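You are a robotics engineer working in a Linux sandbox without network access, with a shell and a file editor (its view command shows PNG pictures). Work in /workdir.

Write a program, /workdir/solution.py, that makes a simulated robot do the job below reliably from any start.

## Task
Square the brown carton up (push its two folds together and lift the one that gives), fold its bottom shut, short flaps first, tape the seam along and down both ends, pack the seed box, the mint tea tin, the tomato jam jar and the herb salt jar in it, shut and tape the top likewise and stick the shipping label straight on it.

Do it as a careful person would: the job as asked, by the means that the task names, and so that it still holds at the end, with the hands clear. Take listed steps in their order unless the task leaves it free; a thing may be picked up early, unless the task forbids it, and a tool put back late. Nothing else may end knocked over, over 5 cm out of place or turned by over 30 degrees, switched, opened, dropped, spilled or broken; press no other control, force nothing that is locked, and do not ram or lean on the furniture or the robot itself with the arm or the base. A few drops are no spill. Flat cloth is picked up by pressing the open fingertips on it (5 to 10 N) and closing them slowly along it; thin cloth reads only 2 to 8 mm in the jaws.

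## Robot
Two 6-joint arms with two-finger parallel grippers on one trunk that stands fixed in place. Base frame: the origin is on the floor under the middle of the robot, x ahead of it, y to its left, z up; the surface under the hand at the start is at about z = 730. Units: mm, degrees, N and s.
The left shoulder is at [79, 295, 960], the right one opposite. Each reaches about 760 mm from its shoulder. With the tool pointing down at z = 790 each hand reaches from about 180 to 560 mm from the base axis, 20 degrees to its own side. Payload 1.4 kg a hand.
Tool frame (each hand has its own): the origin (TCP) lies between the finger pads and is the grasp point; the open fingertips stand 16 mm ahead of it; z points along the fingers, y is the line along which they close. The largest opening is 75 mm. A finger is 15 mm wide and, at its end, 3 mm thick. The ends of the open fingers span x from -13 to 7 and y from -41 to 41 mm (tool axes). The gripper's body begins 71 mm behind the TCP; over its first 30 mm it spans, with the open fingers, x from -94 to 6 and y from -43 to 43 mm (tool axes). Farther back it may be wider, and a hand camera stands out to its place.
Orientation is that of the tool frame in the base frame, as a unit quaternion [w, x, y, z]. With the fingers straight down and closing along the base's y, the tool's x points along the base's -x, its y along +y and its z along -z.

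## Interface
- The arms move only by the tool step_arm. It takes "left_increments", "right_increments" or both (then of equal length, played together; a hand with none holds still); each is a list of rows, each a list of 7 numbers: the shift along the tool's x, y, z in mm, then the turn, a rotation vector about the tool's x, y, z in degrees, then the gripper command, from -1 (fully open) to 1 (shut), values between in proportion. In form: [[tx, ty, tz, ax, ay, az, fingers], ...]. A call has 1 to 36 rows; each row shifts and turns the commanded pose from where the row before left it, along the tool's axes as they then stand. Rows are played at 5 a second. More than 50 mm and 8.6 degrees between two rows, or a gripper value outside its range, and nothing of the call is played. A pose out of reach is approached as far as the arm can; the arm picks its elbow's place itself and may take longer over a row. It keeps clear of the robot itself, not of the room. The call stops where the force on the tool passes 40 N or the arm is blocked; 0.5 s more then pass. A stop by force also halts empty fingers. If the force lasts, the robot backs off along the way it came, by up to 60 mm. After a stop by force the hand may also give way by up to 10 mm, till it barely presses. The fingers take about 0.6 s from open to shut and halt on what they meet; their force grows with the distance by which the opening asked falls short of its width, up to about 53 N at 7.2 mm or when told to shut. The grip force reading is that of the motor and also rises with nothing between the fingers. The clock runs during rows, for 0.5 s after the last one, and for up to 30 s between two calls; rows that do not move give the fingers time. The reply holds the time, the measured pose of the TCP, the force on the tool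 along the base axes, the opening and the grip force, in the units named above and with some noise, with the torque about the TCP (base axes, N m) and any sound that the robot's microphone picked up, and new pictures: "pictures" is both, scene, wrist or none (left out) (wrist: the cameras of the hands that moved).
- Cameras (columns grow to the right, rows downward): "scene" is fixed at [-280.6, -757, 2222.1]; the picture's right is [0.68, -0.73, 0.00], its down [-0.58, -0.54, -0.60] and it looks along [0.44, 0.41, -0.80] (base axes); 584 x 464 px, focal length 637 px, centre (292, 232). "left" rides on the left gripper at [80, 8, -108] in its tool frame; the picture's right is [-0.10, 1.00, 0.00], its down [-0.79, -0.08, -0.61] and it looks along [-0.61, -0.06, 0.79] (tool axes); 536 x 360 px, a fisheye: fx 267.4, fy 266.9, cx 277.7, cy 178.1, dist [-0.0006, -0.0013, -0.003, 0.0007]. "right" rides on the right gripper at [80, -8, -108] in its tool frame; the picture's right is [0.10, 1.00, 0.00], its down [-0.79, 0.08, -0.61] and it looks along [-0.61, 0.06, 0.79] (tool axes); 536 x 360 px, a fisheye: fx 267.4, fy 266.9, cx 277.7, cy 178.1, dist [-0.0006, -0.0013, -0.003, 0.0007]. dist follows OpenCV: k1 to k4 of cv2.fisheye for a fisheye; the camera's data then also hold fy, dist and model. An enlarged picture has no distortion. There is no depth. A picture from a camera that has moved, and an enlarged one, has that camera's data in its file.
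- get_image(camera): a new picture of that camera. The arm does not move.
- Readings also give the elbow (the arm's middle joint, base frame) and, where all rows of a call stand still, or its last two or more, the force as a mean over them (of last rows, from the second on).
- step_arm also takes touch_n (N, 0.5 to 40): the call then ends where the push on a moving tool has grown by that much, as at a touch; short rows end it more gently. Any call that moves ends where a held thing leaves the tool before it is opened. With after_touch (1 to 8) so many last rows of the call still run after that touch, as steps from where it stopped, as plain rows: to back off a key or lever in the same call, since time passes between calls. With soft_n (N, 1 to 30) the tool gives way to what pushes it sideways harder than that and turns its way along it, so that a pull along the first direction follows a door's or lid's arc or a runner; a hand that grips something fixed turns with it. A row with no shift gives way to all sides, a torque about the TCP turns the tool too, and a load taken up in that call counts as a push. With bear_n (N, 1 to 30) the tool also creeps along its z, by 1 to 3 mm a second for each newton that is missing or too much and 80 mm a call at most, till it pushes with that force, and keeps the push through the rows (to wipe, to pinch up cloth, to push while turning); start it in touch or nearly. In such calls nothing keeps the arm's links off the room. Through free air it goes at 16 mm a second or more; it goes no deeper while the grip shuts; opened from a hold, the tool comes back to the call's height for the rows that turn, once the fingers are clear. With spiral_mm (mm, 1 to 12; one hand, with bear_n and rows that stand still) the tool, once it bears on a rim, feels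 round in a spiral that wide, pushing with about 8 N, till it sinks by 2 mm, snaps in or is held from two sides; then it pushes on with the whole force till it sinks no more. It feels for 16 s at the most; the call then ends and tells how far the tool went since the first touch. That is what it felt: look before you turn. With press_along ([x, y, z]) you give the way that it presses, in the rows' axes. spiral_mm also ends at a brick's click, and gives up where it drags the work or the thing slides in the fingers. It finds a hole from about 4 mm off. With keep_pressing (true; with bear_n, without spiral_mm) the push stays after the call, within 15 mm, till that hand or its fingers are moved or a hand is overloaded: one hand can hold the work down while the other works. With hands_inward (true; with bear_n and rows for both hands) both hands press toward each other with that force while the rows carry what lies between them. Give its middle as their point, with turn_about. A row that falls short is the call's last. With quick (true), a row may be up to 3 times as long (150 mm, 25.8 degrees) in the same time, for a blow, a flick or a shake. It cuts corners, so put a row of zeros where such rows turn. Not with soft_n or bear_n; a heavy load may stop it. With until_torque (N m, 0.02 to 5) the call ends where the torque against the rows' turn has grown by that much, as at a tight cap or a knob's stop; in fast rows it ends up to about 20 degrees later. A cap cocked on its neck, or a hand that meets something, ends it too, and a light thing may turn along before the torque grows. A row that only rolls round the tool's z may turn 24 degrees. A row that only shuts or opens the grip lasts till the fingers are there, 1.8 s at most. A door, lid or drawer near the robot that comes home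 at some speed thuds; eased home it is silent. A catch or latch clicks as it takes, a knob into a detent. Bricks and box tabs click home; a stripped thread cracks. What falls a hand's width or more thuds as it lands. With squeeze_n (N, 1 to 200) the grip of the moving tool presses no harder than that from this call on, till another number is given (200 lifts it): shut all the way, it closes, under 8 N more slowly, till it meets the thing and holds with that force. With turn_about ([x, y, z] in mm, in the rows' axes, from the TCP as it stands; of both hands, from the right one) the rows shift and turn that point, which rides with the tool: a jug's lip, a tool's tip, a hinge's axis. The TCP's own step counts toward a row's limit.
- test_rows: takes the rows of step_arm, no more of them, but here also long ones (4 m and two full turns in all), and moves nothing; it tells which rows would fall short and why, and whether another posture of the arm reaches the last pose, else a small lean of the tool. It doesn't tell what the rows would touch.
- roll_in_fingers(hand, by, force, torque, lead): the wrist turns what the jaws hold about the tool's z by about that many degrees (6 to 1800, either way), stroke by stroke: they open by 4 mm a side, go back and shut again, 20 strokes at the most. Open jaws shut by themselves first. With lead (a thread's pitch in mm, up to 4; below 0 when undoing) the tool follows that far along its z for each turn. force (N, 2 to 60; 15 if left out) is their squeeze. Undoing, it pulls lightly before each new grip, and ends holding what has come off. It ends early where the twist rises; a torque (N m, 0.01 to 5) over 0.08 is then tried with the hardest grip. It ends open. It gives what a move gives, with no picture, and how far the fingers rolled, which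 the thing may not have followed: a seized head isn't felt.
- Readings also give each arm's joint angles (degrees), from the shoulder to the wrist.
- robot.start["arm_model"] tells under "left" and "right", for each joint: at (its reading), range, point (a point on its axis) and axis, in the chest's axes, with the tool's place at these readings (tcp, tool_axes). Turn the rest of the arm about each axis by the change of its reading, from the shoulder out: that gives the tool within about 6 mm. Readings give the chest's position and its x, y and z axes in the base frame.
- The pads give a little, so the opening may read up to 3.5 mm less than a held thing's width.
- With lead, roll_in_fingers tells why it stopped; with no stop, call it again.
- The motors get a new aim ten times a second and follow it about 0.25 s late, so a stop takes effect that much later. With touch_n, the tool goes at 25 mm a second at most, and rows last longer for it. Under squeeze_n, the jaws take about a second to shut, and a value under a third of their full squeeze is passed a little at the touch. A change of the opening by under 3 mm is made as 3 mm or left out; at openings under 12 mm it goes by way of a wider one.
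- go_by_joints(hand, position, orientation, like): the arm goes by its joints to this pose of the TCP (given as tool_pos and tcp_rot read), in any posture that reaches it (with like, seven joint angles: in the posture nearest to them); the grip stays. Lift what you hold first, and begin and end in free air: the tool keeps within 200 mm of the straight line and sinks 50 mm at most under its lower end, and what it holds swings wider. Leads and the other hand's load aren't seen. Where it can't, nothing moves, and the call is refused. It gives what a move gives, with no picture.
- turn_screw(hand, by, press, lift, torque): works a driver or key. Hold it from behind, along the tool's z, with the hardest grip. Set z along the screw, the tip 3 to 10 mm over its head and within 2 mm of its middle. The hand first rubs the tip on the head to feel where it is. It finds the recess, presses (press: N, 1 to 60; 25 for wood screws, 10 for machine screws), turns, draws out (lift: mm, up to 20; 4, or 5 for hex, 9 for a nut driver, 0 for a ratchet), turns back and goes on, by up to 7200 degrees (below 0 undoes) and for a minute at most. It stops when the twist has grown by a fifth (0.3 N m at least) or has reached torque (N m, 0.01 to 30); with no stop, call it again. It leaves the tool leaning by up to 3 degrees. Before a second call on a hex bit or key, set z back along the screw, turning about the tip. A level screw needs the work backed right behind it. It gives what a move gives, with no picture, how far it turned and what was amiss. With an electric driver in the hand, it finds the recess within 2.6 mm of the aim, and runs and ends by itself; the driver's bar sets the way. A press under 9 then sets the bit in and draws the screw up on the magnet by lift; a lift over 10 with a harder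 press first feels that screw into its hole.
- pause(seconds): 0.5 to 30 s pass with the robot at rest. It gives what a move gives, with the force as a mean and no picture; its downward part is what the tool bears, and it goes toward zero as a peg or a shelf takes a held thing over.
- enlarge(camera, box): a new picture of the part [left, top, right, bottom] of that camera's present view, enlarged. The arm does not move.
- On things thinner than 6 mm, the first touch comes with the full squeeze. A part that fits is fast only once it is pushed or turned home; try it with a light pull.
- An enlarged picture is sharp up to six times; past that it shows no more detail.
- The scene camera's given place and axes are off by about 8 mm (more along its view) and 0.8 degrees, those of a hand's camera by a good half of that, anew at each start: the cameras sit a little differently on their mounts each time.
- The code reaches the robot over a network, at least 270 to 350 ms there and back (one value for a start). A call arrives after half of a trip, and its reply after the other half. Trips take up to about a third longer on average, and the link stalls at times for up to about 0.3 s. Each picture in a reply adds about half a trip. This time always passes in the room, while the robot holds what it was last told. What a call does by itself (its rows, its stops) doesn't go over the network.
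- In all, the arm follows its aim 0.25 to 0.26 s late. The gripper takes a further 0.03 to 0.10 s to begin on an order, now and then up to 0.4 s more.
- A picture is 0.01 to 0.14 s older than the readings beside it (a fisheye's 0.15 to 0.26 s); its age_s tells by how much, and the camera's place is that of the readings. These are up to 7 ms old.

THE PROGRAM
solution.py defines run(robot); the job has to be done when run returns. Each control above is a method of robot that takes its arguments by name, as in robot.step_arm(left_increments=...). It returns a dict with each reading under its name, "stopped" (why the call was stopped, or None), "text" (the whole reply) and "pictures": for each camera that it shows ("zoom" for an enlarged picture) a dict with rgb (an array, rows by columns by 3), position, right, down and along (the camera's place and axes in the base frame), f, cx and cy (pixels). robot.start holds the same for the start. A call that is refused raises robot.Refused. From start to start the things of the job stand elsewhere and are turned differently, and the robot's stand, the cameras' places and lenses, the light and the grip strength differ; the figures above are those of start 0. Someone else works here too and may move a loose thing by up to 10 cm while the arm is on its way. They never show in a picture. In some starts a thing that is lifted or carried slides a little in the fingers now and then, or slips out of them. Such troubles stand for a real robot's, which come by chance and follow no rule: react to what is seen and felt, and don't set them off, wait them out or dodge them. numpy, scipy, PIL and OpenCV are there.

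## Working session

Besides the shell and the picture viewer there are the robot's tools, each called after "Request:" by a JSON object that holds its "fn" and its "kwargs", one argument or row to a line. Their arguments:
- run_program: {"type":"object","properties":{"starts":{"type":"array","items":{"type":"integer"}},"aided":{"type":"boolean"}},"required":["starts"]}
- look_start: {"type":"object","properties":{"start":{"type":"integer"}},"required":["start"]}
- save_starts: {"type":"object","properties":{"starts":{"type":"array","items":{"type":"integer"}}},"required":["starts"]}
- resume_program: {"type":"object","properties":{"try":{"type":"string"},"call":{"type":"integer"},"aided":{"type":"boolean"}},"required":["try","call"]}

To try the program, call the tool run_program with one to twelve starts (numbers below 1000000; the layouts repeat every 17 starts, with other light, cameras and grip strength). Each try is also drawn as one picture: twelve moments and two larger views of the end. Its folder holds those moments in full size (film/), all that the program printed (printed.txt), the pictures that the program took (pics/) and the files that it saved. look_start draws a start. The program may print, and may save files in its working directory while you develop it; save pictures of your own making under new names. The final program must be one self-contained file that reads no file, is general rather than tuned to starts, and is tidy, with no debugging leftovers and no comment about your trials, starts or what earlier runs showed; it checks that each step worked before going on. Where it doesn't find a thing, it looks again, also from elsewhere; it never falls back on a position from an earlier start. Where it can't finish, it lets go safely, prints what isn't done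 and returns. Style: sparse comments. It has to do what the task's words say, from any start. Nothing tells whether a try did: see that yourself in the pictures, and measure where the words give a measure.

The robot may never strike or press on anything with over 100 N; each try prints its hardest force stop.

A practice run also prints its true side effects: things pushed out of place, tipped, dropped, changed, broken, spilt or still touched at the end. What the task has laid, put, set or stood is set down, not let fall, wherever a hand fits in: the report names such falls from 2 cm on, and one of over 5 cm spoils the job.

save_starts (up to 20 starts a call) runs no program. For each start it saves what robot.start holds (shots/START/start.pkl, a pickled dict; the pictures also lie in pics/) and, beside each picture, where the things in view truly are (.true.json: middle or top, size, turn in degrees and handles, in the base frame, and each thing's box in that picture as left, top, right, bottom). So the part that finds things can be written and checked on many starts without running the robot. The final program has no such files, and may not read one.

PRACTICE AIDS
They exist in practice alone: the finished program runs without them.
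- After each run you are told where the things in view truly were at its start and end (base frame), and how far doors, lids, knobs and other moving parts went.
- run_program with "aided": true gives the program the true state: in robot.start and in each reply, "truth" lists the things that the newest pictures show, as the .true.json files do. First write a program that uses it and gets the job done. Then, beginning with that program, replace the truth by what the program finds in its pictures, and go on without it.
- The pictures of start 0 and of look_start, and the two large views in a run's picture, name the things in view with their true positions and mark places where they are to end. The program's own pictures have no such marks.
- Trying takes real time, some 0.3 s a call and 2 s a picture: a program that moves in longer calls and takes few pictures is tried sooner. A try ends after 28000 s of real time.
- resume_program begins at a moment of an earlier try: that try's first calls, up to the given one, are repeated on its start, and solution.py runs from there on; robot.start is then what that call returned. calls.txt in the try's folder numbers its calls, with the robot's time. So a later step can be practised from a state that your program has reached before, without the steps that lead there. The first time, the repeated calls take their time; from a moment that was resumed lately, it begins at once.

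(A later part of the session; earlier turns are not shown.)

```bash
cd /workdir && cat src/i_carton.py src/k_job.py
```

```text
# ---------------------------------------------------------------- the carton

class Building(Handling):
    def both(self, aim, steps, **options):
        self.move(**{h: [aim(h, *step) for step in steps] for h in SIDE}, **options)

    def approach(self, aims, opening=0):
        self.park('left')
        for h in ('right', 'left'):
            self.travel(h, aims[h], opening)

    def attempt(self, action, *arguments):
        """After a mishap in the action, open the empty hands and draw them back and up."""
        try:
            return action(*arguments)
        except Trouble as trouble:
            print(f'Mishap: {trouble}')
        if self.width('right') < 10:
            self.right.release()
        low = [h for h in SIDE if self.tip(h)[2] < TABLE + (self.top or ON_FLAPS) + 110]
        wide = {h: [arm.opening if arm.opening > 23 else min(self.width(h) + 22, 75)] for h, arm in self.arms.items() if not len(arm.carried)}
        self.move(hold=3, openings=wide, **{h: self.arms[h].now() for h in low})
        for h in low:
            with suppress(Trouble):
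                self.move(mm=15, **{h: [self.arms[h].now() @ pose(-20 * Z), shifted(self.arms[h].now() @ pose(-45 * Z), 50 * Z)]})

    def drag_flat(self, goal):
        """Drag the flat carton with both fingertips pressed on it."""
        C, D = frame(*self.box[:3]), frame(*goal)
        way = {h: self.option(SLIDING[h], [C, blend(C, D, 0.5), D]) for h in SIDE}
        ahead = {h: unit((tip_on_flat(D, h, way[h]).T - tip_on_flat(C, h, way[h]).T)[:2, 3]) for h in SIDE}
        aim = lambda h, t, force, drag, up: tip_on_flat(blend(C, D, t), h, way[h], force, drag * ahead[h], up)
        self.approach({h: aim(h, 0, 0, 0, 70) for h in SIDE})
        self.both(aim, [(0, 0, 0, 15)])
        self.both(aim, [(0, 0, 0, 0), (0, 9, 0, 0)], mm=6, hold=2)
        self.both(aim, [(t, 9, 4, 0) for t in (0, 0.25, 0.5, 0.75, 1)], mm=7, hold=2)
        self.both(aim, [(1, 0, 0, 0), (1, 0, 0, 60)], mm=10)

    def slide_flat(self):
        for _ in range(4):
            goal = self.place_for(SQUARING, LYING, self.box, self.obstacles('carton'))
            if distance(goal, self.box) < 8:
                return
            self.attempt(self.drag_flat, goal)
            self.locate_moved(goal)

    def open_up(self, push):
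        """Push the folds together, lift the left one till the carton gives, and bend it over till it stays square."""
        C = frame(*self.box[:3])
        left, right = (lambda *a, h=h: tip_at_fold(C, h, *a) for h in SIDE)
        folds = lambda h, *k: tips_at_folds(C, *k)[h == 'right']
        self.approach({'left': left(124, 75, 8), 'right': right(-283, 75, 8)})
        self.move(left=left(124, 8, 8), right=right(-283, 8, 8), hold=2)
        self.move(left=[left(124, 0, 8), left(124, 0, 8, (0, -6))], right=[right(-283, 0, 8), right(-283, 0, 8, (0, -12))], mm=5, hold=2)
        self.move(left=left(104, 0, 8, (-4, -4)), mm=5, hold=2)
        self.move(left=left(106, 0, 12, (-12, 0)), right=right(-283, 0, 8, (7, -12)), mm=5, hold=2)
        self.move(left=[left(106, 20, 18, (-10, 0.5)), left(104, 45, 33, (-10, 0))], mm=5, deg=3, hold=1)
        span = lambda: np.linalg.norm(self.tip('left') - self.tip('right'))
        flat = span()
        for force in range(32, 57, 4):
            self.move(left=left(104, 45, 33, (-force, -0.11 * force)), right=right(-283, 0, 8, (0.7 * force, -12)), mm=6, hold=3)
            if self.force('left') @ C[:3, 1] > push or span() < flat - 24:
                break
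        self.both(folds, OPENING[:-1], mm=6, deg=3, hold=2)
        if span() < 368:
            self.both(folds, OPENING[-1:] + OVERFOLD, mm=8, deg=3)
            self.rest(12)
            self.both(folds, UNFOLD, mm=8, deg=3)
            self.move(left=left(150, 120, 36), right=right(-230, 200, 10))
        else:
            self.both(folds, OPENING[2::-1], mm=8, deg=3)
            self.move(left=[left(106, 4, 15), left(126, 4, 15), left(126, 75, 15)], right=[right(-283, 2, 8), right(-290, 4, 8), right(-290, 75, 8)], mm=10)

    def square_up(self):
        for push in (29, 32, 32, 34, 34):
            self.slide_flat()
            self.attempt(self.open_up, push)
            if self.locate_lying(planar(frame(*self.box[:3]) @ SQUARED), 90, 2, hands=['right'])[3] > 70:
                return
        raise Trouble('the carton does not stay square')

    def raise_tube(self, place):
        """Lift the tube by its upper bottom flap and stand it on its top flaps."""
        start, end = frame(*self.box[:3]), frame(*place)
        whole = lambda _, slant: TAKING_UP.aims(start, slant) + [raising_grip(start, end, *k, slant) for k in RAISING[4:] + LOWERING]
        slant = self.option(TAKING_UP._replace(aims=whole), None)
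        grip = lambda *k, back=0: raising_grip(start, end, *k, slant, back)
        self.park('right')
        self.travel('left', raising_entry(start, slant, 75), 75)
        self.jaws('left', 75, hold=0, squeeze_n=200)
        self.move(left=raising_entry(start, slant), mm=15, hold=2)
        self.move(left=grip(*RAISING[0]), mm=7, hold=3, openings={'left': (60, 45, 30, 15, 0)})
        self.check_pinch('left')
        self.move(left=[grip(*k) for k in RAISING[1:-1]], mm=18, hold=1)
        self.move(left=grip(*RAISING[-1]), mm=8, hold=2)
        self.jaws('left', 24)
        self.move(left=[grip(*k) for k in LOWERING], mm=10, hold=1)
        self.jaws('left', 45)
        self.move(left=grip(90, 1, 80, 20, back=65), mm=15)

    def stand_up(self):
        for _ in range(4):
            if self.box[3] < 65:
                self.square_up()
            place = self.place_for(STANDING_UP, ON_FLAPS, self.box, self.obstacles('carton'), np.inf)
            self.attempt(self.raise_tube, place)
            self.locate((ON_FLAPS, np.r_[place, 88, OPEN]), (LYING, self.box), (LYING, np.r_[self.box[:3], 2]), hands=['left'])
            if self.top == ON_FLAPS:
                return
        raise Trouble('the carton does not stand')

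    def check_pinch(self, *hands):
        if min(map(self.width, hands)) < 1.2:
            raise Trouble('the fingers missed the flap')

    def true_up(self, most):
        """Pull the standing tube square by its long flaps."""
        C, square = self.crease_frame(), self.box[3]
        tilt = {h: self.option(TRUING[h], C) for h in SIDE}
        pinch = lambda h, angle, up=0: truing_pinch(C, h, angle, tilt[h], up, -2)
        self.approach({h: pinch(h, square, 45) for h in SIDE}, 44)
        self.both(pinch, [(square,)], mm=15, hold=1)
        self.play({h: [arm.cmd] * 5 for h, arm in self.arms.items()}, {h: (20, 0) for h in SIDE}, squeeze_n=200)
        self.check_pinch(*SIDE)
        self.both(pinch, [(a,) for a in np.linspace(square, most if square < 90 else 88, 4)], mm=5, hold=5)
        self.both(pinch, [(92,)], mm=5, hold=1)
        self.both(pinch, [(92,)] * 3 + [(92, 45)], mm=15, openings={h: [40] for h in SIDE})

    def spread_flaps(self):
        """Bend the long flaps a little outwards, so that they leave room for the hand and for the short flaps."""
        C = self.crease_frame()
        tilt = {h: self.option(SPREADING[h], C) for h in SIDE}
        aim = lambda h, *k: spread(C, h, tilt[h], *k)
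        self.approach({h: aim(h, 52, 50) for h in SIDE})
        self.both(aim, [(52,)], mm=15)
        self.both(aim, [(76,), (91, 0, 3)], mm=6, hold=4)
        self.both(aim, [(62,), (62, 50)], mm=12)

    def fold_short(self):
        C, most = self.crease_frame(), 115 if self.top == ON_FLAPS else 105
        turn = {h: self.option(SHORT_FLAPS[h], C) for h in SIDE}
        push = lambda h, angle, force: short_push(C, h, angle, turn[h], force)
        self.approach({h: shifted(push(h, -20, 0).T, 35 * Z) for h in SIDE}, 40)
        self.both(push, [(-18, 0)], mm=15, hold=1)
        self.both(push, [(0, 0), (15, 2), (30, 3), (45, 3), (60, 3), (75, 3), (90, 3), (most, 3)], mm=10, hold=2)
        self.both(push, [(80, 0), (50, 0), (25, 0)], mm=12)
        self.rise(*SIDE, by=40)

    def fold_long(self):
        """The left hand folds the back flap, then the front flap; the right hand holds down what lies beneath."""
        C = self.crease_frame()
        tilt, azimuth = {s: self.option(PINCHING[s], C) for s in PINCHING}, self.option(IRONING, C)
        back, front = (lambda angle, *k, s=s: long_pinch(C, s, angle, tilt[s], *k) for s in (1, -1))
        press = lambda *k: back_press(C, azimuth, *k)
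        front_rest, back_rest = np.clip(self.box[[4, 6]], (0, -4), 33)
        self.park('left')
        if back_rest < 25:
            self.travel('right', iron(C, 110), 0)
            self.travel('left', back(back_rest, 55), 44)
            self.move(left=back(back_rest), right=iron(C, 55), mm=15, hold=1)
            self.jaws('left', 20, 0, squeeze_n=200)
            self.check_pinch('left')
            self.move(left=back(0), right=iron(C, -8), mm=10, hold=2)
            self.move(left=[back(a) for a in (10, 20, 30, 45)], mm=8, deg=5, hold=1)
            self.move(right=[iron(C, 40), iron(C, 85)], mm=15)
            self.move(left=[back(a) for a in (55, 65, 78)], right=[iron(C, 85), press(70), press(50)], mm=15, deg=5, hold=1)
            self.move(right=press(14, 3), mm=8, hold=2)
            self.jaws('left', 14)
            self.move(left=back(78, 50), mm=15)
            self.move(right=press(CARD + 3, 9), left=[back(78, 58, 15), back(40, 60, 10), front(front_rest, 60)], openings={'left': [44]}, deg=7.5)
        else:
            self.travel('right', press(85), 0)
            self.move(right=[press(45), press(14, 3), press(CARD + 3, 9)], mm=8)
            self.travel('left', front(front_rest, 60), 44)
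        self.move(left=front(front_rest), mm=15, hold=2)
        self.jaws('left', 20, 0, squeeze_n=200)
        self.check_pinch('left')
        self.move(left=[front(a) for a in (10, 20, 30, 40) if a > front_rest], mm=8, deg=4, hold=2)
        self.move(right=[press(20), press(90)], mm=12)
        self.move(left=[front(a) for a in (52, 65, 80)], mm=8, deg=5, hold=4)
        self.move(left=front(49), deg=5, hold=3, openings={'left': (0, 0, 0, 0, 0, 22)})
        self.move(left=front(49, 55), mm=15)

    def fold_shut(self):
        pulls = [104, 112, 120, 128] if self.top == ON_FLAPS else []
        for _ in range(10):
            square, front, left, back, right = self.box[3:]
            if min(front, back) > 33:
                return
            if min(left, right) > 40 and square > 83:
                self.settle(FOLDING, leeway=3)
                self.attempt(self.fold_long)
                self.locate_standing(self.box, TENT, HALF, BEGUN, hands=['right'])
            elif pulls and not 87.5 < square < 95:
                self.settle(STANDING_UP, leeway=2)
                self.attempt(self.true_up, pulls.pop(0))
                self.locate_standing(self.box, OPEN, BEGUN, hands=['right'])
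            else:
                self.settle(FOLDING, leeway=2)
                self.attempt(self.fold_short)
                self.locate_standing(self.box, BEGUN, OPEN, hands=['left'])
        raise Trouble('the flaps do not stay folded')

    def hold_sides(self, C, x, z, turns):
        aim = lambda h, *k: side_grip(C, h, x, z, turns[h], *k)
        self.approach({h: aim(h, 32) for h in SIDE})
        self.both(aim, [(0,)], mm=10, hold=1)
        self.both(aim, [(0, 11)], mm=10, hold=2)

    def side_turn(self, hand, C):
        parts = self.obstacles('carton')
        easy, turn = self.ease(CARRYING[hand], C, parts)
        return turn if easy > 0 else self.ease(CARRYING[hand]._replace(options=(turn, *FAR_TURNS)), C, parts)[1]

    def carry(self, goal):
        """Move the standing carton between two fingertips."""
        C, D = self.crease_frame(), frame(*goal, TABLE + self.top)
        first, last = ({h: self.side_turn(h, F) for h in SIDE} for F in (C, D))
        lift = 0 if self.packed else 10
        aim = lambda h, t, up, *k: side_grip(blend(C, D, t), h, 0, up - 34, first[h] + t * (last[h] - first[h]), *k)
        self.hold_sides(C, 0, -34, first)
        self.both(aim, [(t, lift, 0, 11) for t in (0, 0.33, 0.67, 1)] + [(1, 0, 0, 11)], mm=10, deg=5, hold=2)
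        self.both(aim, [(1, 0, 0), (1, 5, 32)], mm=10)

    def settle(self, task, leeway=0):
        """Bring the standing carton to a place that suits the task."""
        for _ in range(3):
            goal = self.place_for(task, self.top, self.box, self.obstacles('carton', *['gun'] * (task is TAPING)), ENOUGH - leeway)
            if distance(goal, self.box) < 8:
                return
            self.attempt(self.carry, goal)
            self.locate_moved(goal)

    def swing_round(self):
        """Quarter turns: lifted off centre between two fingertips, the carton swings round by its weight."""
        first = int(self.top == ON_WALL)
        C = frame(*self.box[:3], TABLE + ON_FLAPS) @ pose(-6.5 * first * X)
        turns = {h: self.option(TURNING[h], C) for h in SIDE}
        aim = lambda h, x, z, *k: side_grip(C, h, x, z, turns[h], *k)
        self.hold_sides(C, *PIVOTS[first][0], turns)
        for path, then in list(zip(PIVOTS, ([(*PIVOTS[1][0], 20), (*PIVOTS[1][0], 0)], [(0, -20, 45)])))[first:]:
            self.both(aim, [(*path[0], 0, 11)], mm=10, hold=2)
            self.both(aim, [(*p, 0, 11) for p in path[1:-1]], mm=10, hold=3)
            self.both(aim, [(*path[-1], 0, 11)], mm=10, hold=2)
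            self.both(aim, [(*path[-1], 0), (*path[-1], 22)] + then, mm=10, hold=1)

    def tape_on_top(self):
        """Tells the shut bottom from the open top, whose outlines are alike."""
        C = frame(*self.box[:3], TABLE + ON_FLAPS + CARD)
        seam, beside = (np.nan_to_num(share(self.views, 'tape', apply(C, grid(xs, range(-90, 91, 15), [0])))).mean() for xs in ((-8, 0, 8), (-60, -48, 48, 60)))
        return seam > beside + 0.35

    def turn_over(self):
        for _ in range(4):
            if self.top == ON_FLAPS:
                self.settle(TURNING_OVER)
            self.attempt(self.swing_round)
            place = np.r_[self.box[:3], 90]
            self.locate((ON_BOTTOM, np.r_[place, OPEN]), (ON_WALL, place), hands=['right'])
            if self.top == ON_BOTTOM:
                if not self.tape_on_top():
                    return
                self.locate((ON_FLAPS, np.r_[self.box[:4], SHUT]))
        raise Trouble('the carton does not turn over')

    def fill(self):
        self.settle(OPENING_OUT, leeway=2)
        self.attempt(self.spread_flaps)
        self.locate_standing(self.box, (-4, 0, -4, 0))
        self.settle(PACKING)
        self.pack()
        for name in self.packed:
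            del self.things[name]
        self.locate_standing(self.box, hands=['right'])


# ---------------------------------------------------------------- the label, and the whole job

LABEL_ARC = ((18, 55), (9, 35), (3, 15), (0, 2))


def label_pin(F, up, azimuth, force=0):
    return touch(F, (42, 0, up), pointing(azimuth, 20), vec(7, 0, 16), (0, 0, -force))


class Job(Taping):
    def __init__(self, robot):
        super().__init__(robot)
        self.packed = set()

    def get_ready(self):
        self.survey()
        self.box, self.gun_home = np.r_[self.known['carton'].place, 2], self.known['gun'].place
        self.clear_room()

    def take_label(self, tilt, shy):
        """Pinch the label's free end, staying short by shy mm, and lift it; True if it has left the feeder."""
        for _ in range(3):
            old = self.known['label']
            self.travel('left', label_pinch(frame(*old.place, TABLE + 75), tilt, -60, 60), 30, hold=2)
            views = [self.view('left')]
            found = fit(at(LABEL), old.place, views, (15, 15, 12), (18, 8, 3), 6, 'dark')
            if found.quality > 0.5 and found.points > 20 and distance(found.values, old.place) < 25:
                break
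            self.seek('label', self.look('left', around(old.place, 140, 35) + 75 * Z, 2))
        F = frame(*found.values, TABLE + 75)
        self.move(left=label_pinch(F, tilt, -35, 10), hold=1)
        self.move(left=label_pinch(F, tilt, -shy, 5 + 0.8 * shy), mm=8, hold=2)
        self.jaws('left', 20, 12, 0, squeeze_n=200)
        self.move(left=label_pinch(F, tilt, -shy, 40), mm=5)
        self.move(left=label_pinch(F, tilt, 0, 125), mm=10, hold=1)
        bed = apply(F, grid((10, 25, 40), (-20, 0, 20), [0]))
        return not np.nan_to_num(share(self.glance(bed, ()), 'dark', bed), nan=1).mean() < 0.15

    def lay_label(self, P, tilt):
        azimuth = self.option(Reach('right', lambda _, a: [label_pin(P, 50, a), label_pin(P, 0, a, 8)], (120, 90, 150, 60)), None)
        self.move(left=label_pinch(P, tilt, 18, 100), hold=3)
        self.move(left=[label_pinch(P, tilt, *k) for k in LABEL_ARC], mm=4, hold=2)
        self.travel('right', label_pin(P, 50, azimuth), 0)
        self.move(right=[label_pin(P, 0, azimuth), label_pin(P, 0, azimuth, 10)], mm=8, hold=1)
        self.move(left=label_pinch(P, tilt, 0, 7), hold=3, openings={'left': [10]})
        self.move(left=label_pinch(P, tilt, -25, 8), mm=4, hold=1)
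        self.move(left=label_pinch(P, tilt, -45, 40), mm=8)
        self.move(right=label_pin(P, 70, azimuth), mm=12)
        self.park('right')
        self.move(left=label_press(P, -48, 25), openings={'left': [50]})
        for x in (-48, -20, 10, 45):
            self.move(left=[label_press(P, x, 12), label_press(P, x, 0), label_press(P, x, 0, 8), label_press(P, x, 0), label_press(P, x, 12)], mm=6)
        self.rise('left')

    def stick_label(self):
        F = frame(*self.known['label'].place, TABLE + 75)
        taking = Reach('left', lambda F, tilt: [label_pinch(F, tilt, -35, 5), label_pinch(F, tilt)], opening=30)
        self.settle(LABELLING._replace(free=self.filled_by(taking, F, 63)), leeway=1)
        self.park('right')
        side, tilt = self.option(SEATING, self.crease_frame())
        shy = 2
        for _ in range(4):
            taken = self.attempt(self.take_label, tilt, shy)
            if taken:
                break
            shy += 4 if taken is None else -3
        else:
            raise Trouble('the label does not come off its feeder')
        P = label_seat(self.crease_frame(), side)
        self.attempt(self.lay_label, P, tilt)
        self.park(*SIDE, clear_of=corners_of(self.things['carton']))
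        face = lambda v: placed(LABEL, frame(*v, P[2, 3] - 75))
        views = self.glance(corners_of(face(planar(P)))) + self.look('left', corners_of(face(planar(P))))
        found = fit(face, planar(P), views, (15, 15, 12), (18, 8, 3), 6, 'card tape')
        if found.quality < 0.4 or abs(wrap(found.values[2] - planar(P)[2])) > 10:
            raise Trouble('the label does not lie straight')

    def let_go(self):
        for action in (self.return_gun, partial(self.park, 'left'), partial(self.park, 'right')):
            with suppress(Trouble):
                self.attempt(action)

    def steps(self):
        return [
            ('find the things and make room', self.get_ready),
            ('square the carton up', self.square_up),
            ('stand it bottom up', self.stand_up),
            ('fold the bottom shut', self.fold_shut),
            ('tape the bottom', self.tape),
            ('turn the carton upright', self.turn_over),
            ('pack the items', self.fill),
            ('fold the top shut', self.fold_shut),
            ('tape the top', self.tape),
            ('put the tape gun back', partial(self.with_gun, self.gun_back_home)),
            ('stick the label on', self.stick_label),
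        ]


def run(robot):
    job = Job(robot)
    steps = job.steps()
    try:
        while steps:
            steps[0][1]()
            del steps[0]
    except Exception as trouble:
        print(f'Stopped: {trouble}. Not done: {", ".join(what for what, _ in steps)}.')
    job.let_go()
```

```bash
cd /workdir && cat dev/d.sh; ls runs 2>/dev/null | tail -3; ls -d */ ; W=150 sh dev/d.sh 071_start67 4 7 'zzzz' | cut -c1-170 | head -230
```

```text
# d.sh RUN FROM_STEP [TO_STEP] [grep -v pattern]
sed -n "/^===== $2 /,/^===== ${3:-99} /p" /workdir/runs/$1/dbg.txt | grep -v "travel:${4:+\|$4}" | sed -E 's/<[a-z_]+:[0-9]*//g; s/<[a-z_]*//g; s/ hand out of reach, approached as far as the arm can//; s/ front\([-0-9,]*\)//' | cut -c1-${W:-150}
071_start64
071_start65
071_start67
dev/
pics/
runs/
shots/
src/
start0/
===== 4 tape the bottom call 144
place_for (380,-165,31)
  148 t502 dropping:2391 L(414,-23,876) f(-2,2,0) w0 R(391,-269,877) f(3,-2,-1) w0 
  149 t504 dropping:2391 L(414,-29,879) f(-2,10,-0) w0 R(389,-265,878) f(2,-9,-1) w0 
  150 t508 dropping:2391 L(322,-59,878) f(-4,6,3) w0 R(446,-263,878) f(4,-6,0) w0 
  151 t511 dropping:2391 L(307,-29,881) f(0,-2,0) w0 R(463,-295,884) f(-4,3,0) w0 
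    fit (381,-163,32,92,42,87,53,87) q0.77 n117 [0.7 1.1 0.6 0.6 3.6 2.8 0.9 2.8] 2
    fit (381,-162,32,92,43,87,53,87) q0.77 n149 [0.7 0.9 0.5 0.6 3.5 2.8 0.9 2.8] 2
    fit (386,-154,11,92,36,87,43,87) q0.26 n55 [2.2 2.9 1.3 1.2 4.8 2.8 2.3 2.8] 2
BOX (381,-162,32,92,43,87,53,87) true (386,-164,861) yaw33 sq90 (50,0,39,1,87,0,87,0)
place_for (381,-162,32)
NOTE gun (405,-571,-2) 0.44 (0,0,10) true (409,-569,759) 88
  159 t534 dropping:2391 R(331,-587,739) f(-0,0,1) w60 
  160 t538 dropping:2391 R(330,-586,738) f(-1,0,1) w22 
TAKE True (0,180,0) (0, array([[   0.9,   -0.4,    0. ,  402.5],
       [   0.4,    0.9,    0. , -560.6],
       [   0. ,    0. ,    1. ,  730. ],
       [   0. ,    0. ,    0. ,    1. ]]))
  161 t539 dropping:2391 R(325,-586,750) f(3,-3,-5) w22 
  162 t541 dropping:2391 R(342,-604,752) f(-3,2,-3) w22 
  163 t543 dropping:2391 R(342,-606,740) f(-0,0,-3) w22 
  164 t544 dropping:2391 R(343,-606,738) f(1,1,3) w22 
  165 t546 dropping:2391 R(343,-606,739) f(-0,-0,0) w55 
NOTE gun (402,-561,24) 1.00 (0,0,10) true (407,-564,759) 114
  166 t549 dropping:2391 R(343,-606,824) f(0,1,-2) w55 
NOTE gun (397,-564,24) 0.56 (0,0,10) true (407,-564,759) 114
  170 t560 dropping:2391 R(355,-600,738) f(0,0,1) w60 
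  171 t563 dropping:2391 R(354,-600,737) f(-1,1,1) w22 
TAKE True (180,-0,-0) (0, array([[   0.9,   -0.4,    0. ,  402.5],
       [   0.4,    0.9,    0. , -560.6],
       [   0. ,    0. ,    1. ,  730. ],
       [   0. ,    0. ,    0. ,    1. ]]))
  172 t565 dropping:2391 R(349,-601,784) f(0,-1,-6) w22 
option left 32
option left (-130, 62)
  176 t583 dropping:2391 L(348,-104,942) f(1,1,5) w74 
ANCHOR left True
!! stopped in row 8 (left hand): the held thing left the tool; the commanded pose is now the measured one
  178 t588 dropping:2391 L(364,-89,929) f(1,-2,2) w41 
  179 t589 dropping:2391 L(364,-89,930) f(-1,0,-1) w41 
  180 t592 dropping:2391 L(350,-74,1019) f(-0,2,-1) w41 
DROP at 0.44
  184 t604 dropping:2391 R(517,-519,895) f(0,0,0) w22 
  185 t607 dropping:2391 R(470,-525,954) f(0,1,-6) w22 
  187 t614 dropping:2391 R(356,-583,749) f(-0,-0,1) w22 
  188 t616 dropping:2391 R(356,-583,742) f(-2,2,16) w22 
  189 t617 dropping:2391 R(356,-582,742) f(-3,2,18) w22 
  190 t619 dropping:2391 R(345,-585,732) f(-1,0,5) w55 
NOTE gun (402,-561,24) 1.00 (0,0,10) true (429,-541,759) 114
  191 t621 dropping:2391 R(349,-590,816) f(0,-0,-1) w55 
    fit (368,-169,32,91,90,90,92,90) q0.64 n209 [0.6 0.7 0.5 0.5 5.5 2.8 5.4 2.8] 4
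    fit (368,-169,32,91,40,87,48,87) q0.77 n263 [0.6 0.6 0.5 0.4 4.1 2.8 0.7 2.8] 4
BOX (368,-169,32,91,40,87,48,87) true (372,-168,861) yaw31 sq90 (48,2,41,1,87,0,87,0)
place_for (368,-169,32)
NOTE gun (417,-540,24) 0.63 (0,0,10) true (429,-541,759) 114
TAKE False (180,-0,-0) (0, array([[   0.9,   -0.4,    0. ,  402.5],
       [   0.4,    0.9,    0. , -560.6],
       [   0. ,    0. ,    1. ,  730. ],
       [   0. ,    0. ,    0. ,    1. ]]))
NOTE gun (419,-539,25) 0.57 (0,0,10) true (429,-541,759) 114
  204 t652 dropping:2391 R(357,-565,732) f(-3,2,6) w60 
  205 t655 dropping:2391 R(363,-572,731) f(-1,-0,5) w22 
TAKE True (180,-0,-0) (0, array([[   0.9,   -0.4,    0. ,  417.4],
       [   0.4,    0.9,    0. , -540.2],
       [   0. ,    0. ,    1. ,  730. ],
       [   0. ,    0. ,    0. ,    1. ]]))
  206 t657 dropping:2391 R(341,-567,772) f(2,-2,-6) w22 
option left 32
option left (-130, 62)
  210 t674 dropping:2391 L(331,-115,942) f(-1,1,2) w75 
  211 t678 dropping:2391 L(333,-111,911) f(-2,3,20) w39 
  212 t680 dropping:2391 R(520,-393,990) f(0,-1,-2) w22 
  213 t683 dropping:2391 R(514,-379,997) f(4,-7,-4) w22 
  214 t686 dropping:2391 R(508,-365,1058) f(4,-7,-6) w22 heard: rip
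  215 t688 dropping:2391 R(502,-357,1072) f(5,-7,-4) w22 
  216 t689 dropping:2391 R(503,-357,1075) f(4,-6,-6) w22 
  217 t691 dropping:2391 R(503,-358,1079) f(4,-4,-8) w22 
  218 t692 dropping:2391 R(503,-357,1082) f(3,-5,-7) w22 
  219 t693 dropping:2391 R(504,-357,1087) f(3,-5,-6) w22 
  220 t695 dropping:2391 R(503,-354,1096) f(3,-4,-2) w22 
  221 t696 dropping:2391 R(491,-339,1089) f(0,-1,-5) w22 
  222 t698 dropping:2391 R(475,-313,1095) f(1,-1,10) w22 
  223 t704 dropping:2391 R(412,-204,1129) f(1,-1,6) w22 heard: snap
  224 t707 dropping:2391 L(336,-116,962) f(0,0,-2) w40 
  225 t710 dropping:2391 L(376,-75,952) f(-4,3,1) w0 
  226 t713 dropping:2391 L(376,-77,917) f(0,1,3) w0 
  227 t715 dropping:2391 L(376,-77,911) f(3,-2,12) w0 
  228 t722 dropping:2391 R(277,17,1086) f(1,-2,4) w22 
  229 t724 dropping:2391 R(262,41,1082) f(0,-3,1) w22 
  230 t726 dropping:2391 R(257,50,1081) f(0,-1,-3) w22 
  231 t730 dropping:2391 R(255,53,1059) f(-2,6,-4) w22 
  232 t733 dropping:2391 R(252,54,1009) f(-1,2,-2) w22 
  233 t739 dropping:2391 R(256,45,1007) f(-2,3,-2) w22 
  234 t742 dropping:2391 R(277,14,1035) f(-3,5,-2) w22 
  235 t744 dropping:2391 R(286,1,1047) f(-4,5,-2) w22 
  236 t747 dropping:2391 R(295,-15,1056) f(-4,6,-0) w22 
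  237 t750 dropping:2391 R(295,-11,1160) f(-1,2,-6) w22 
  238 t756 dropping:2391 R(531,-408,1116) f(-3,2,-6) w22 L(379,-76,984) f(0,-0,-1) w0 
TAPE (True, False, False)
  242 t772 dropping:2391 R(359,-569,744) f(-0,-0,-2) w22 
  243 t774 dropping:2391 R(358,-567,732) f(-2,0,2) w22 
  244 t775 dropping:2391 R(358,-567,732) f(0,1,7) w22 
  245 t777 dropping:2391 R(351,-555,733) f(-3,3,9) w54 
NOTE gun (417,-540,24) 1.00 (0,0,10) true (421,-529,759) 113
  246 t779 dropping:2391 R(364,-573,816) f(0,-0,-1) w55 
    fit (394,-173,43,94,88,90,81,90) q0.69 n224 [0.6 0.6 0.6 0.5 5.5 2.8 4.  2.8] 4
    fit (394,-173,43,94,55,87,55,87) q0.85 n283 [0.6 0.6 0.5 0.5 2.7 2.8 0.8 2.8] 4
BOX (394,-173,43,94,55,87,55,87) true (400,-172,861) yaw42 sq92 (53,0,53,0,89,0,89,0)
place_for (394,-173,43)
NOTE gun (410,-529,23) 0.61 (0,0,10) true (421,-529,759) 113
  256 t804 dropping:2391 R(349,-554,733) f(-1,1,6) w60 
  257 t807 dropping:2391 R(354,-560,732) f(-1,0,3) w22 
TAKE True (180,-0,-0) (0, array([[   0.9,   -0.4,    0. ,  417.4],
       [   0.4,    0.9,    0. , -540.2],
       [   0. ,    0. ,    1. ,  730. ],
       [   0. ,    0. ,    0. ,    1. ]]))
  258 t809 dropping:2391 R(333,-553,772) f(1,0,-7) w22 
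option left 32
option left (-140, 54)
  262 t828 dropping:2391 L(350,-124,938) f(3,-1,4) w75 
  263 t832 dropping:2391 L(348,-122,911) f(-1,3,19) w40 
  264 t834 dropping:2391 R(588,-362,992) f(1,1,-3) w22 
  265 t837 dropping:2391 R(578,-350,996) f(7,-6,-5) w22 
  266 t840 dropping:2391 R(568,-338,1057) f(8,-7,-5) w22 heard: rip
  267 t842 dropping:2391 R(561,-330,1071) f(7,-7,-5) w22 
  268 t844 dropping:2391 R(561,-330,1073) f(4,-5,-6) w22 
  269 t845 dropping:2391 R(562,-330,1076) f(4,-4,-7) w22 heard: rip
  270 t846 dropping:2391 R(562,-329,1081) f(4,-5,-7) w22 
  271 t848 dropping:2391 R(563,-330,1084) f(4,-4,-6) w22 
  272 t849 dropping:2391 R(562,-329,1091) f(5,-5,-6) w22 
  273 t850 dropping:2391 R(562,-329,1096) f(4,-4,-4) w22 heard: rip
  274 t853 dropping:2391 R(538,-306,1092) f(2,-1,9) w22 
  275 t859 dropping:2391 R(443,-199,1129) f(1,-1,7) w22 
  276 t862 dropping:2391 L(354,-127,964) f(-2,3,-1) w40 
  277 t865 dropping:2391 L(385,-77,949) f(-1,-0,1) w0 
  278 t868 dropping:2391 L(383,-81,914) f(-0,1,3) w0 
  279 t870 dropping:2391 L(383,-81,910) f(-0,1,14) w0 
  280 t877 dropping:2391 R(267,-3,1091) f(1,0,6) w22 heard: snap
  281 t879 dropping:2391 R(256,10,1084) f(1,-2,1) w22 
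  282 t880 dropping:2391 R(253,13,1083) f(1,-2,2) w22 
  283 t882 dropping:2391 R(247,21,1078) f(-0,-1,-1) w22 
  284 t886 dropping:2391 R(241,25,1055) f(-4,4,-4) w22 
  285 t889 dropping:2391 R(239,25,1006) f(-2,2,-2) w22 
  286 t895 dropping:2391 R(242,18,1006) f(-3,3,-2) w22 
  287 t898 dropping:2391 R(269,-8,1037) f(-4,4,-2) w22 
  288 t901 dropping:2391 R(279,-19,1050) f(-5,4,-1) w22 
  289 t903 dropping:2391 R(293,-31,1063) f(-5,4,-1) w22 
  290 t906 dropping:2391 R(293,-30,1158) f(-0,1,-6) w22 
  291 t911 dropping:2391 R(600,-375,1116) f(-2,1,-6) w22 L(387,-80,984) f(0,-0,-2) w0 
TAPE (True, False, False)
  295 t928 dropping:2391 R(356,-570,742) f(0,0,-2) w22 
  296 t930 dropping:2391 R(354,-568,732) f(-2,3,4) w22 
  297 t931 dropping:2391 R(354,-567,731) f(-2,0,9) w22 
  298 t933 dropping:2391 R(348,-554,733) f(-3,2,13) w54 
NOTE gun (417,-540,24) 1.00 (0,0,10) true (420,-531,759) 111
  299 t935 dropping:2391 R(362,-572,813) f(1,-0,-1) w55 
    fit (410,-174,49,93,90,90,90,90) q0.84 n298 [0.6 0.5 0.5 0.5 2.6 2.8 4.4 2.8] 4
    fit (409,-173,49,94,55,88,54,87) q0.81 n281 [0.6 0.6 0.5 0.5 2.7 2.4 5.5 2.8] 4
BOX (410,-174,49,93,90,90,90,90) true (413,-172,861) yaw48 sq92 (90,1,90,0,90,0,90,0)
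===== 5 turn the carton upright call 304
place_for (410,-180,16)
  308 t961 dropping:2391 L(319,-88,874) f(-3,5,0) w0 R(498,-250,872) f(5,-3,-1) w0 
  309 t963 dropping:2391 L(321,-89,875) f(-7,5,1) w0 R(499,-246,872) f(6,-6,-1) w0 
  310 t967 dropping:2391 L(382,-58,874) f(-2,8,2) w0 R(436,-289,872) f(2,-8,0) w0 
  311 t970 dropping:2391 L(372,-29,879) f(1,-2,-0) w0 R(446,-324,875) f(-2,3,-0) w0 
    fit (406,-177,13,94,91,90,97,90) q0.92 n164 [0.6 0.9 0.6 0.6 5.4 2.8 5.4 2.8] 2
    fit (406,-177,13,94,91,90,97,90) q0.91 n165 [0.6 0.9 0.6 0.6 5.4 2.3 5.4 2.8] 2
    fit (414,-179,37,93,90,90,89,90) q0.35 n50 [1.7 2.6 1.8 1.1 5.5 2.8 4.4 2.8] 2
BOX (406,-177,13,94,91,90,97,90) true (414,-174,861) yaw14 sq92 (90,1,90,0,90,0,90,0)
place_for (406,-177,13)
option left 12
option right -8
  318 t994 dropping:2391 L(334,-66,843) f(-1,4,1) w0 R(380,-303,847) f(3,-4,-1) w0 
  319 t996 dropping:2391 L(335,-67,845) f(-1,9,0) w0 R(379,-300,847) f(2,-12,2) w0 
  320 t997 dropping:2391 L(335,-67,845) f(-2,9,0) w0 R(379,-300,847) f(2,-11,2) w0 
  321 t1001 dropping:2391 L(379,-55,919) f(-4,10,-2) w0 R(426,-288,921) f(-1,-8,-1) w0 
  322 t1004 dropping:2391 L(374,-56,858) f(-3,12,6) w0 R(424,-286,860) f(1,-11,4) w0 
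  323 t1008 dropping:2391 L(356,-60,808) f(-2,2,1) w0 R(400,-298,808) f(2,-3,-2) w0 
  324 t1010 dropping:2391 L(356,-62,809) f(-2,10,-0) w0 R(400,-294,809) f(3,-10,-2) w0 
  325 t1013 dropping:2391 L(382,-55,864) f(-2,9,-3) w0 R(428,-287,865) f(2,-9,-2) w0 
  326 t1016 dropping:2391 L(381,-53,818) f(-3,11,5) w0 R(425,-285,820) f(1,-10,4) w0 
  327 t1020 dropping:2391 L(375,-12,889) f(1,-1,-2) w0 R(438,-335,886) f(0,0,-1) w0 
    fit (409,-170,12,89,2,2,2,-1) q0.93 n214 [0.7 1.  0.5 0.6 1.8 1.5 1.  1.9] 3
    fit (456,-160,12,97) q0.62 n184 [0.7 1.2 0.5 0.9] 3
BOX (409,-170,12,89,2,2,2,-1) true (414,-168,782) yaw13 sq92 (90,1,90,-0,90,0,90,0)
===== 6 pack the items call 332
place_for (409,-170,12)
option left 48
option right 25
  336 t1050 dropping:2391 L(455,-152,890) f(-0,1,1) w0 R(347,-179,892) f(-0,-0,0) w0 
  337 t1054 dropping:2391 L(495,-148,893) f(-8,2,-0) w0 R(318,-184,894) f(5,1,-0) w0 
  338 t1057 dropping:2391 L(469,-153,944) f(-3,2,-1) w0 R(340,-182,945) f(0,0,-1) w0 
    fit (406,-171,11,89,-0,2,1,-1) q0.88 n137 [0.9 1.2 0.5 0.7 2.2 1.7 1.2 1.9] 2
BOX (406,-171,11,89,-0,2,1,-1) true (412,-168,783) yaw12 sq92 (90,-1,90,-1,90,0,90,0)
place_for (406,-171,11)
NOTE seed box (273,333,-211) 0.62 (0,0,10) true (278,335,745) 148
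  346 t1082 dropping:2391 L(273,332,734) f(-0,-0,1) w68 
  347 t1085 dropping:2391 L(273,332,734) f(0,0,2) w46 
  348 t1087 dropping:2391 L(278,336,809) f(-0,-1,-2) w46 
  350 t1094 dropping:2391 L(386,45,755) f(-1,0,-0) w46 
  351 t1096 dropping:2391 L(386,45,734) f(-0,0,1) w46 
  352 t1098 dropping:2391 L(385,45,734) f(-1,1,1) w57 
  353 t1100 dropping:2391 L(387,43,808) f(0,-0,-2) w57 
TRANSFER True seed box left ease5.5 0 (274,332,59) (386,44,7)
    fit (406,-172,11,89,-0,2,0,-1) q0.87 n139 [1.  1.1 0.6 0.7 2.2 1.6 1.2 1.9] 2
BOX (406,-172,11,89,-0,2,0,-1) true (412,-168,783) yaw12 sq92 (90,-1,90,-1,90,0,90,0)
NOTE seed box (389,46,-264) 0.67 (0,0,10) true (392,48,745) 95
  360 t1121 dropping:2391 R(377,53,747) f(-3,-3,1) w68 
  361 t1123 dropping:2391 R(379,55,746) f(0,0,1) w46 
  362 t1126 dropping:2391 R(381,52,820) f(0,-0,-1) w46 
ANCHOR right False
ANCHOR right True
ANCHOR right True
!! stopped in row 35 (right hand): the force on the tool passed its limit at 43 N (the readings are from after the stop); the commanded pose is now th
  366 t1139 dropping:2391 R(453,-173,846) f(-1,-0,2) w51 
  367 t1141 dropping:2391 R(449,-166,948) f(-0,0,-1) w50 
  369 t1151 dropping:2391 R(389,47,760) f(1,-1,1) w50 
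  370 t1154 dropping:2391 R(388,46,743) f(0,0,5) w49 
  371 t1156 dropping:2391 R(388,46,740) f(-3,-3,2) w57 
  372 t1158 dropping:2391 R(388,47,815) f(0,1,-2) w57 
NOTE seed box (395,50,95) 0.78 (0,0,10) true (402,54,745) 95
    fit (421,-154,2,76,-1,2,-3,-1) q0.14 n24 [2.1 7.  1.7 3.8 5.5 2.8 2.7 2.8] 2
    fit (424,-180,2,78,3,2,-2,-3) q0.15 n42 [2.  4.1 1.3 2.6 1.3 2.8 2.  2.5] 3
    fit (428,-281,2,89,3,2,-2,-1) q0.65 n140 [0.8 1.6 0.4 0.9 1.  2.8 1.3 1.5] 3
    fit (428,-281,2,89,3,2,-2,-1) q0.66 n144 [0.8 1.7 0.4 1.  1.  2.8 1.3 1.5] 3
    fit (428,-281,2,89,2,2,0,-1) q0.69 n230 [0.7 1.2 0.3 0.8 0.9 2.8 0.9 1.5] 4
    fit (428,-281,2,88,2,2,0,-1) q0.69 n230 [0.7 1.1 0.3 0.8 0.9 2.8 0.9 1.5] 4
    fit (466,-273,42,96,8,0,-2,4) q0.21 n70 [1.5 1.7 1.2 1.  3.3 2.2 2.9 1.9] 4
BOX (428,-281,2,88,2,2,0,-1) true (436,-280,782) yaw2 sq92 (90,-1,90,-1,90,47,90,-0)
NOTE seed box (400,51,95) 0.67 (0,0,10) true (402,54,745) 95
```

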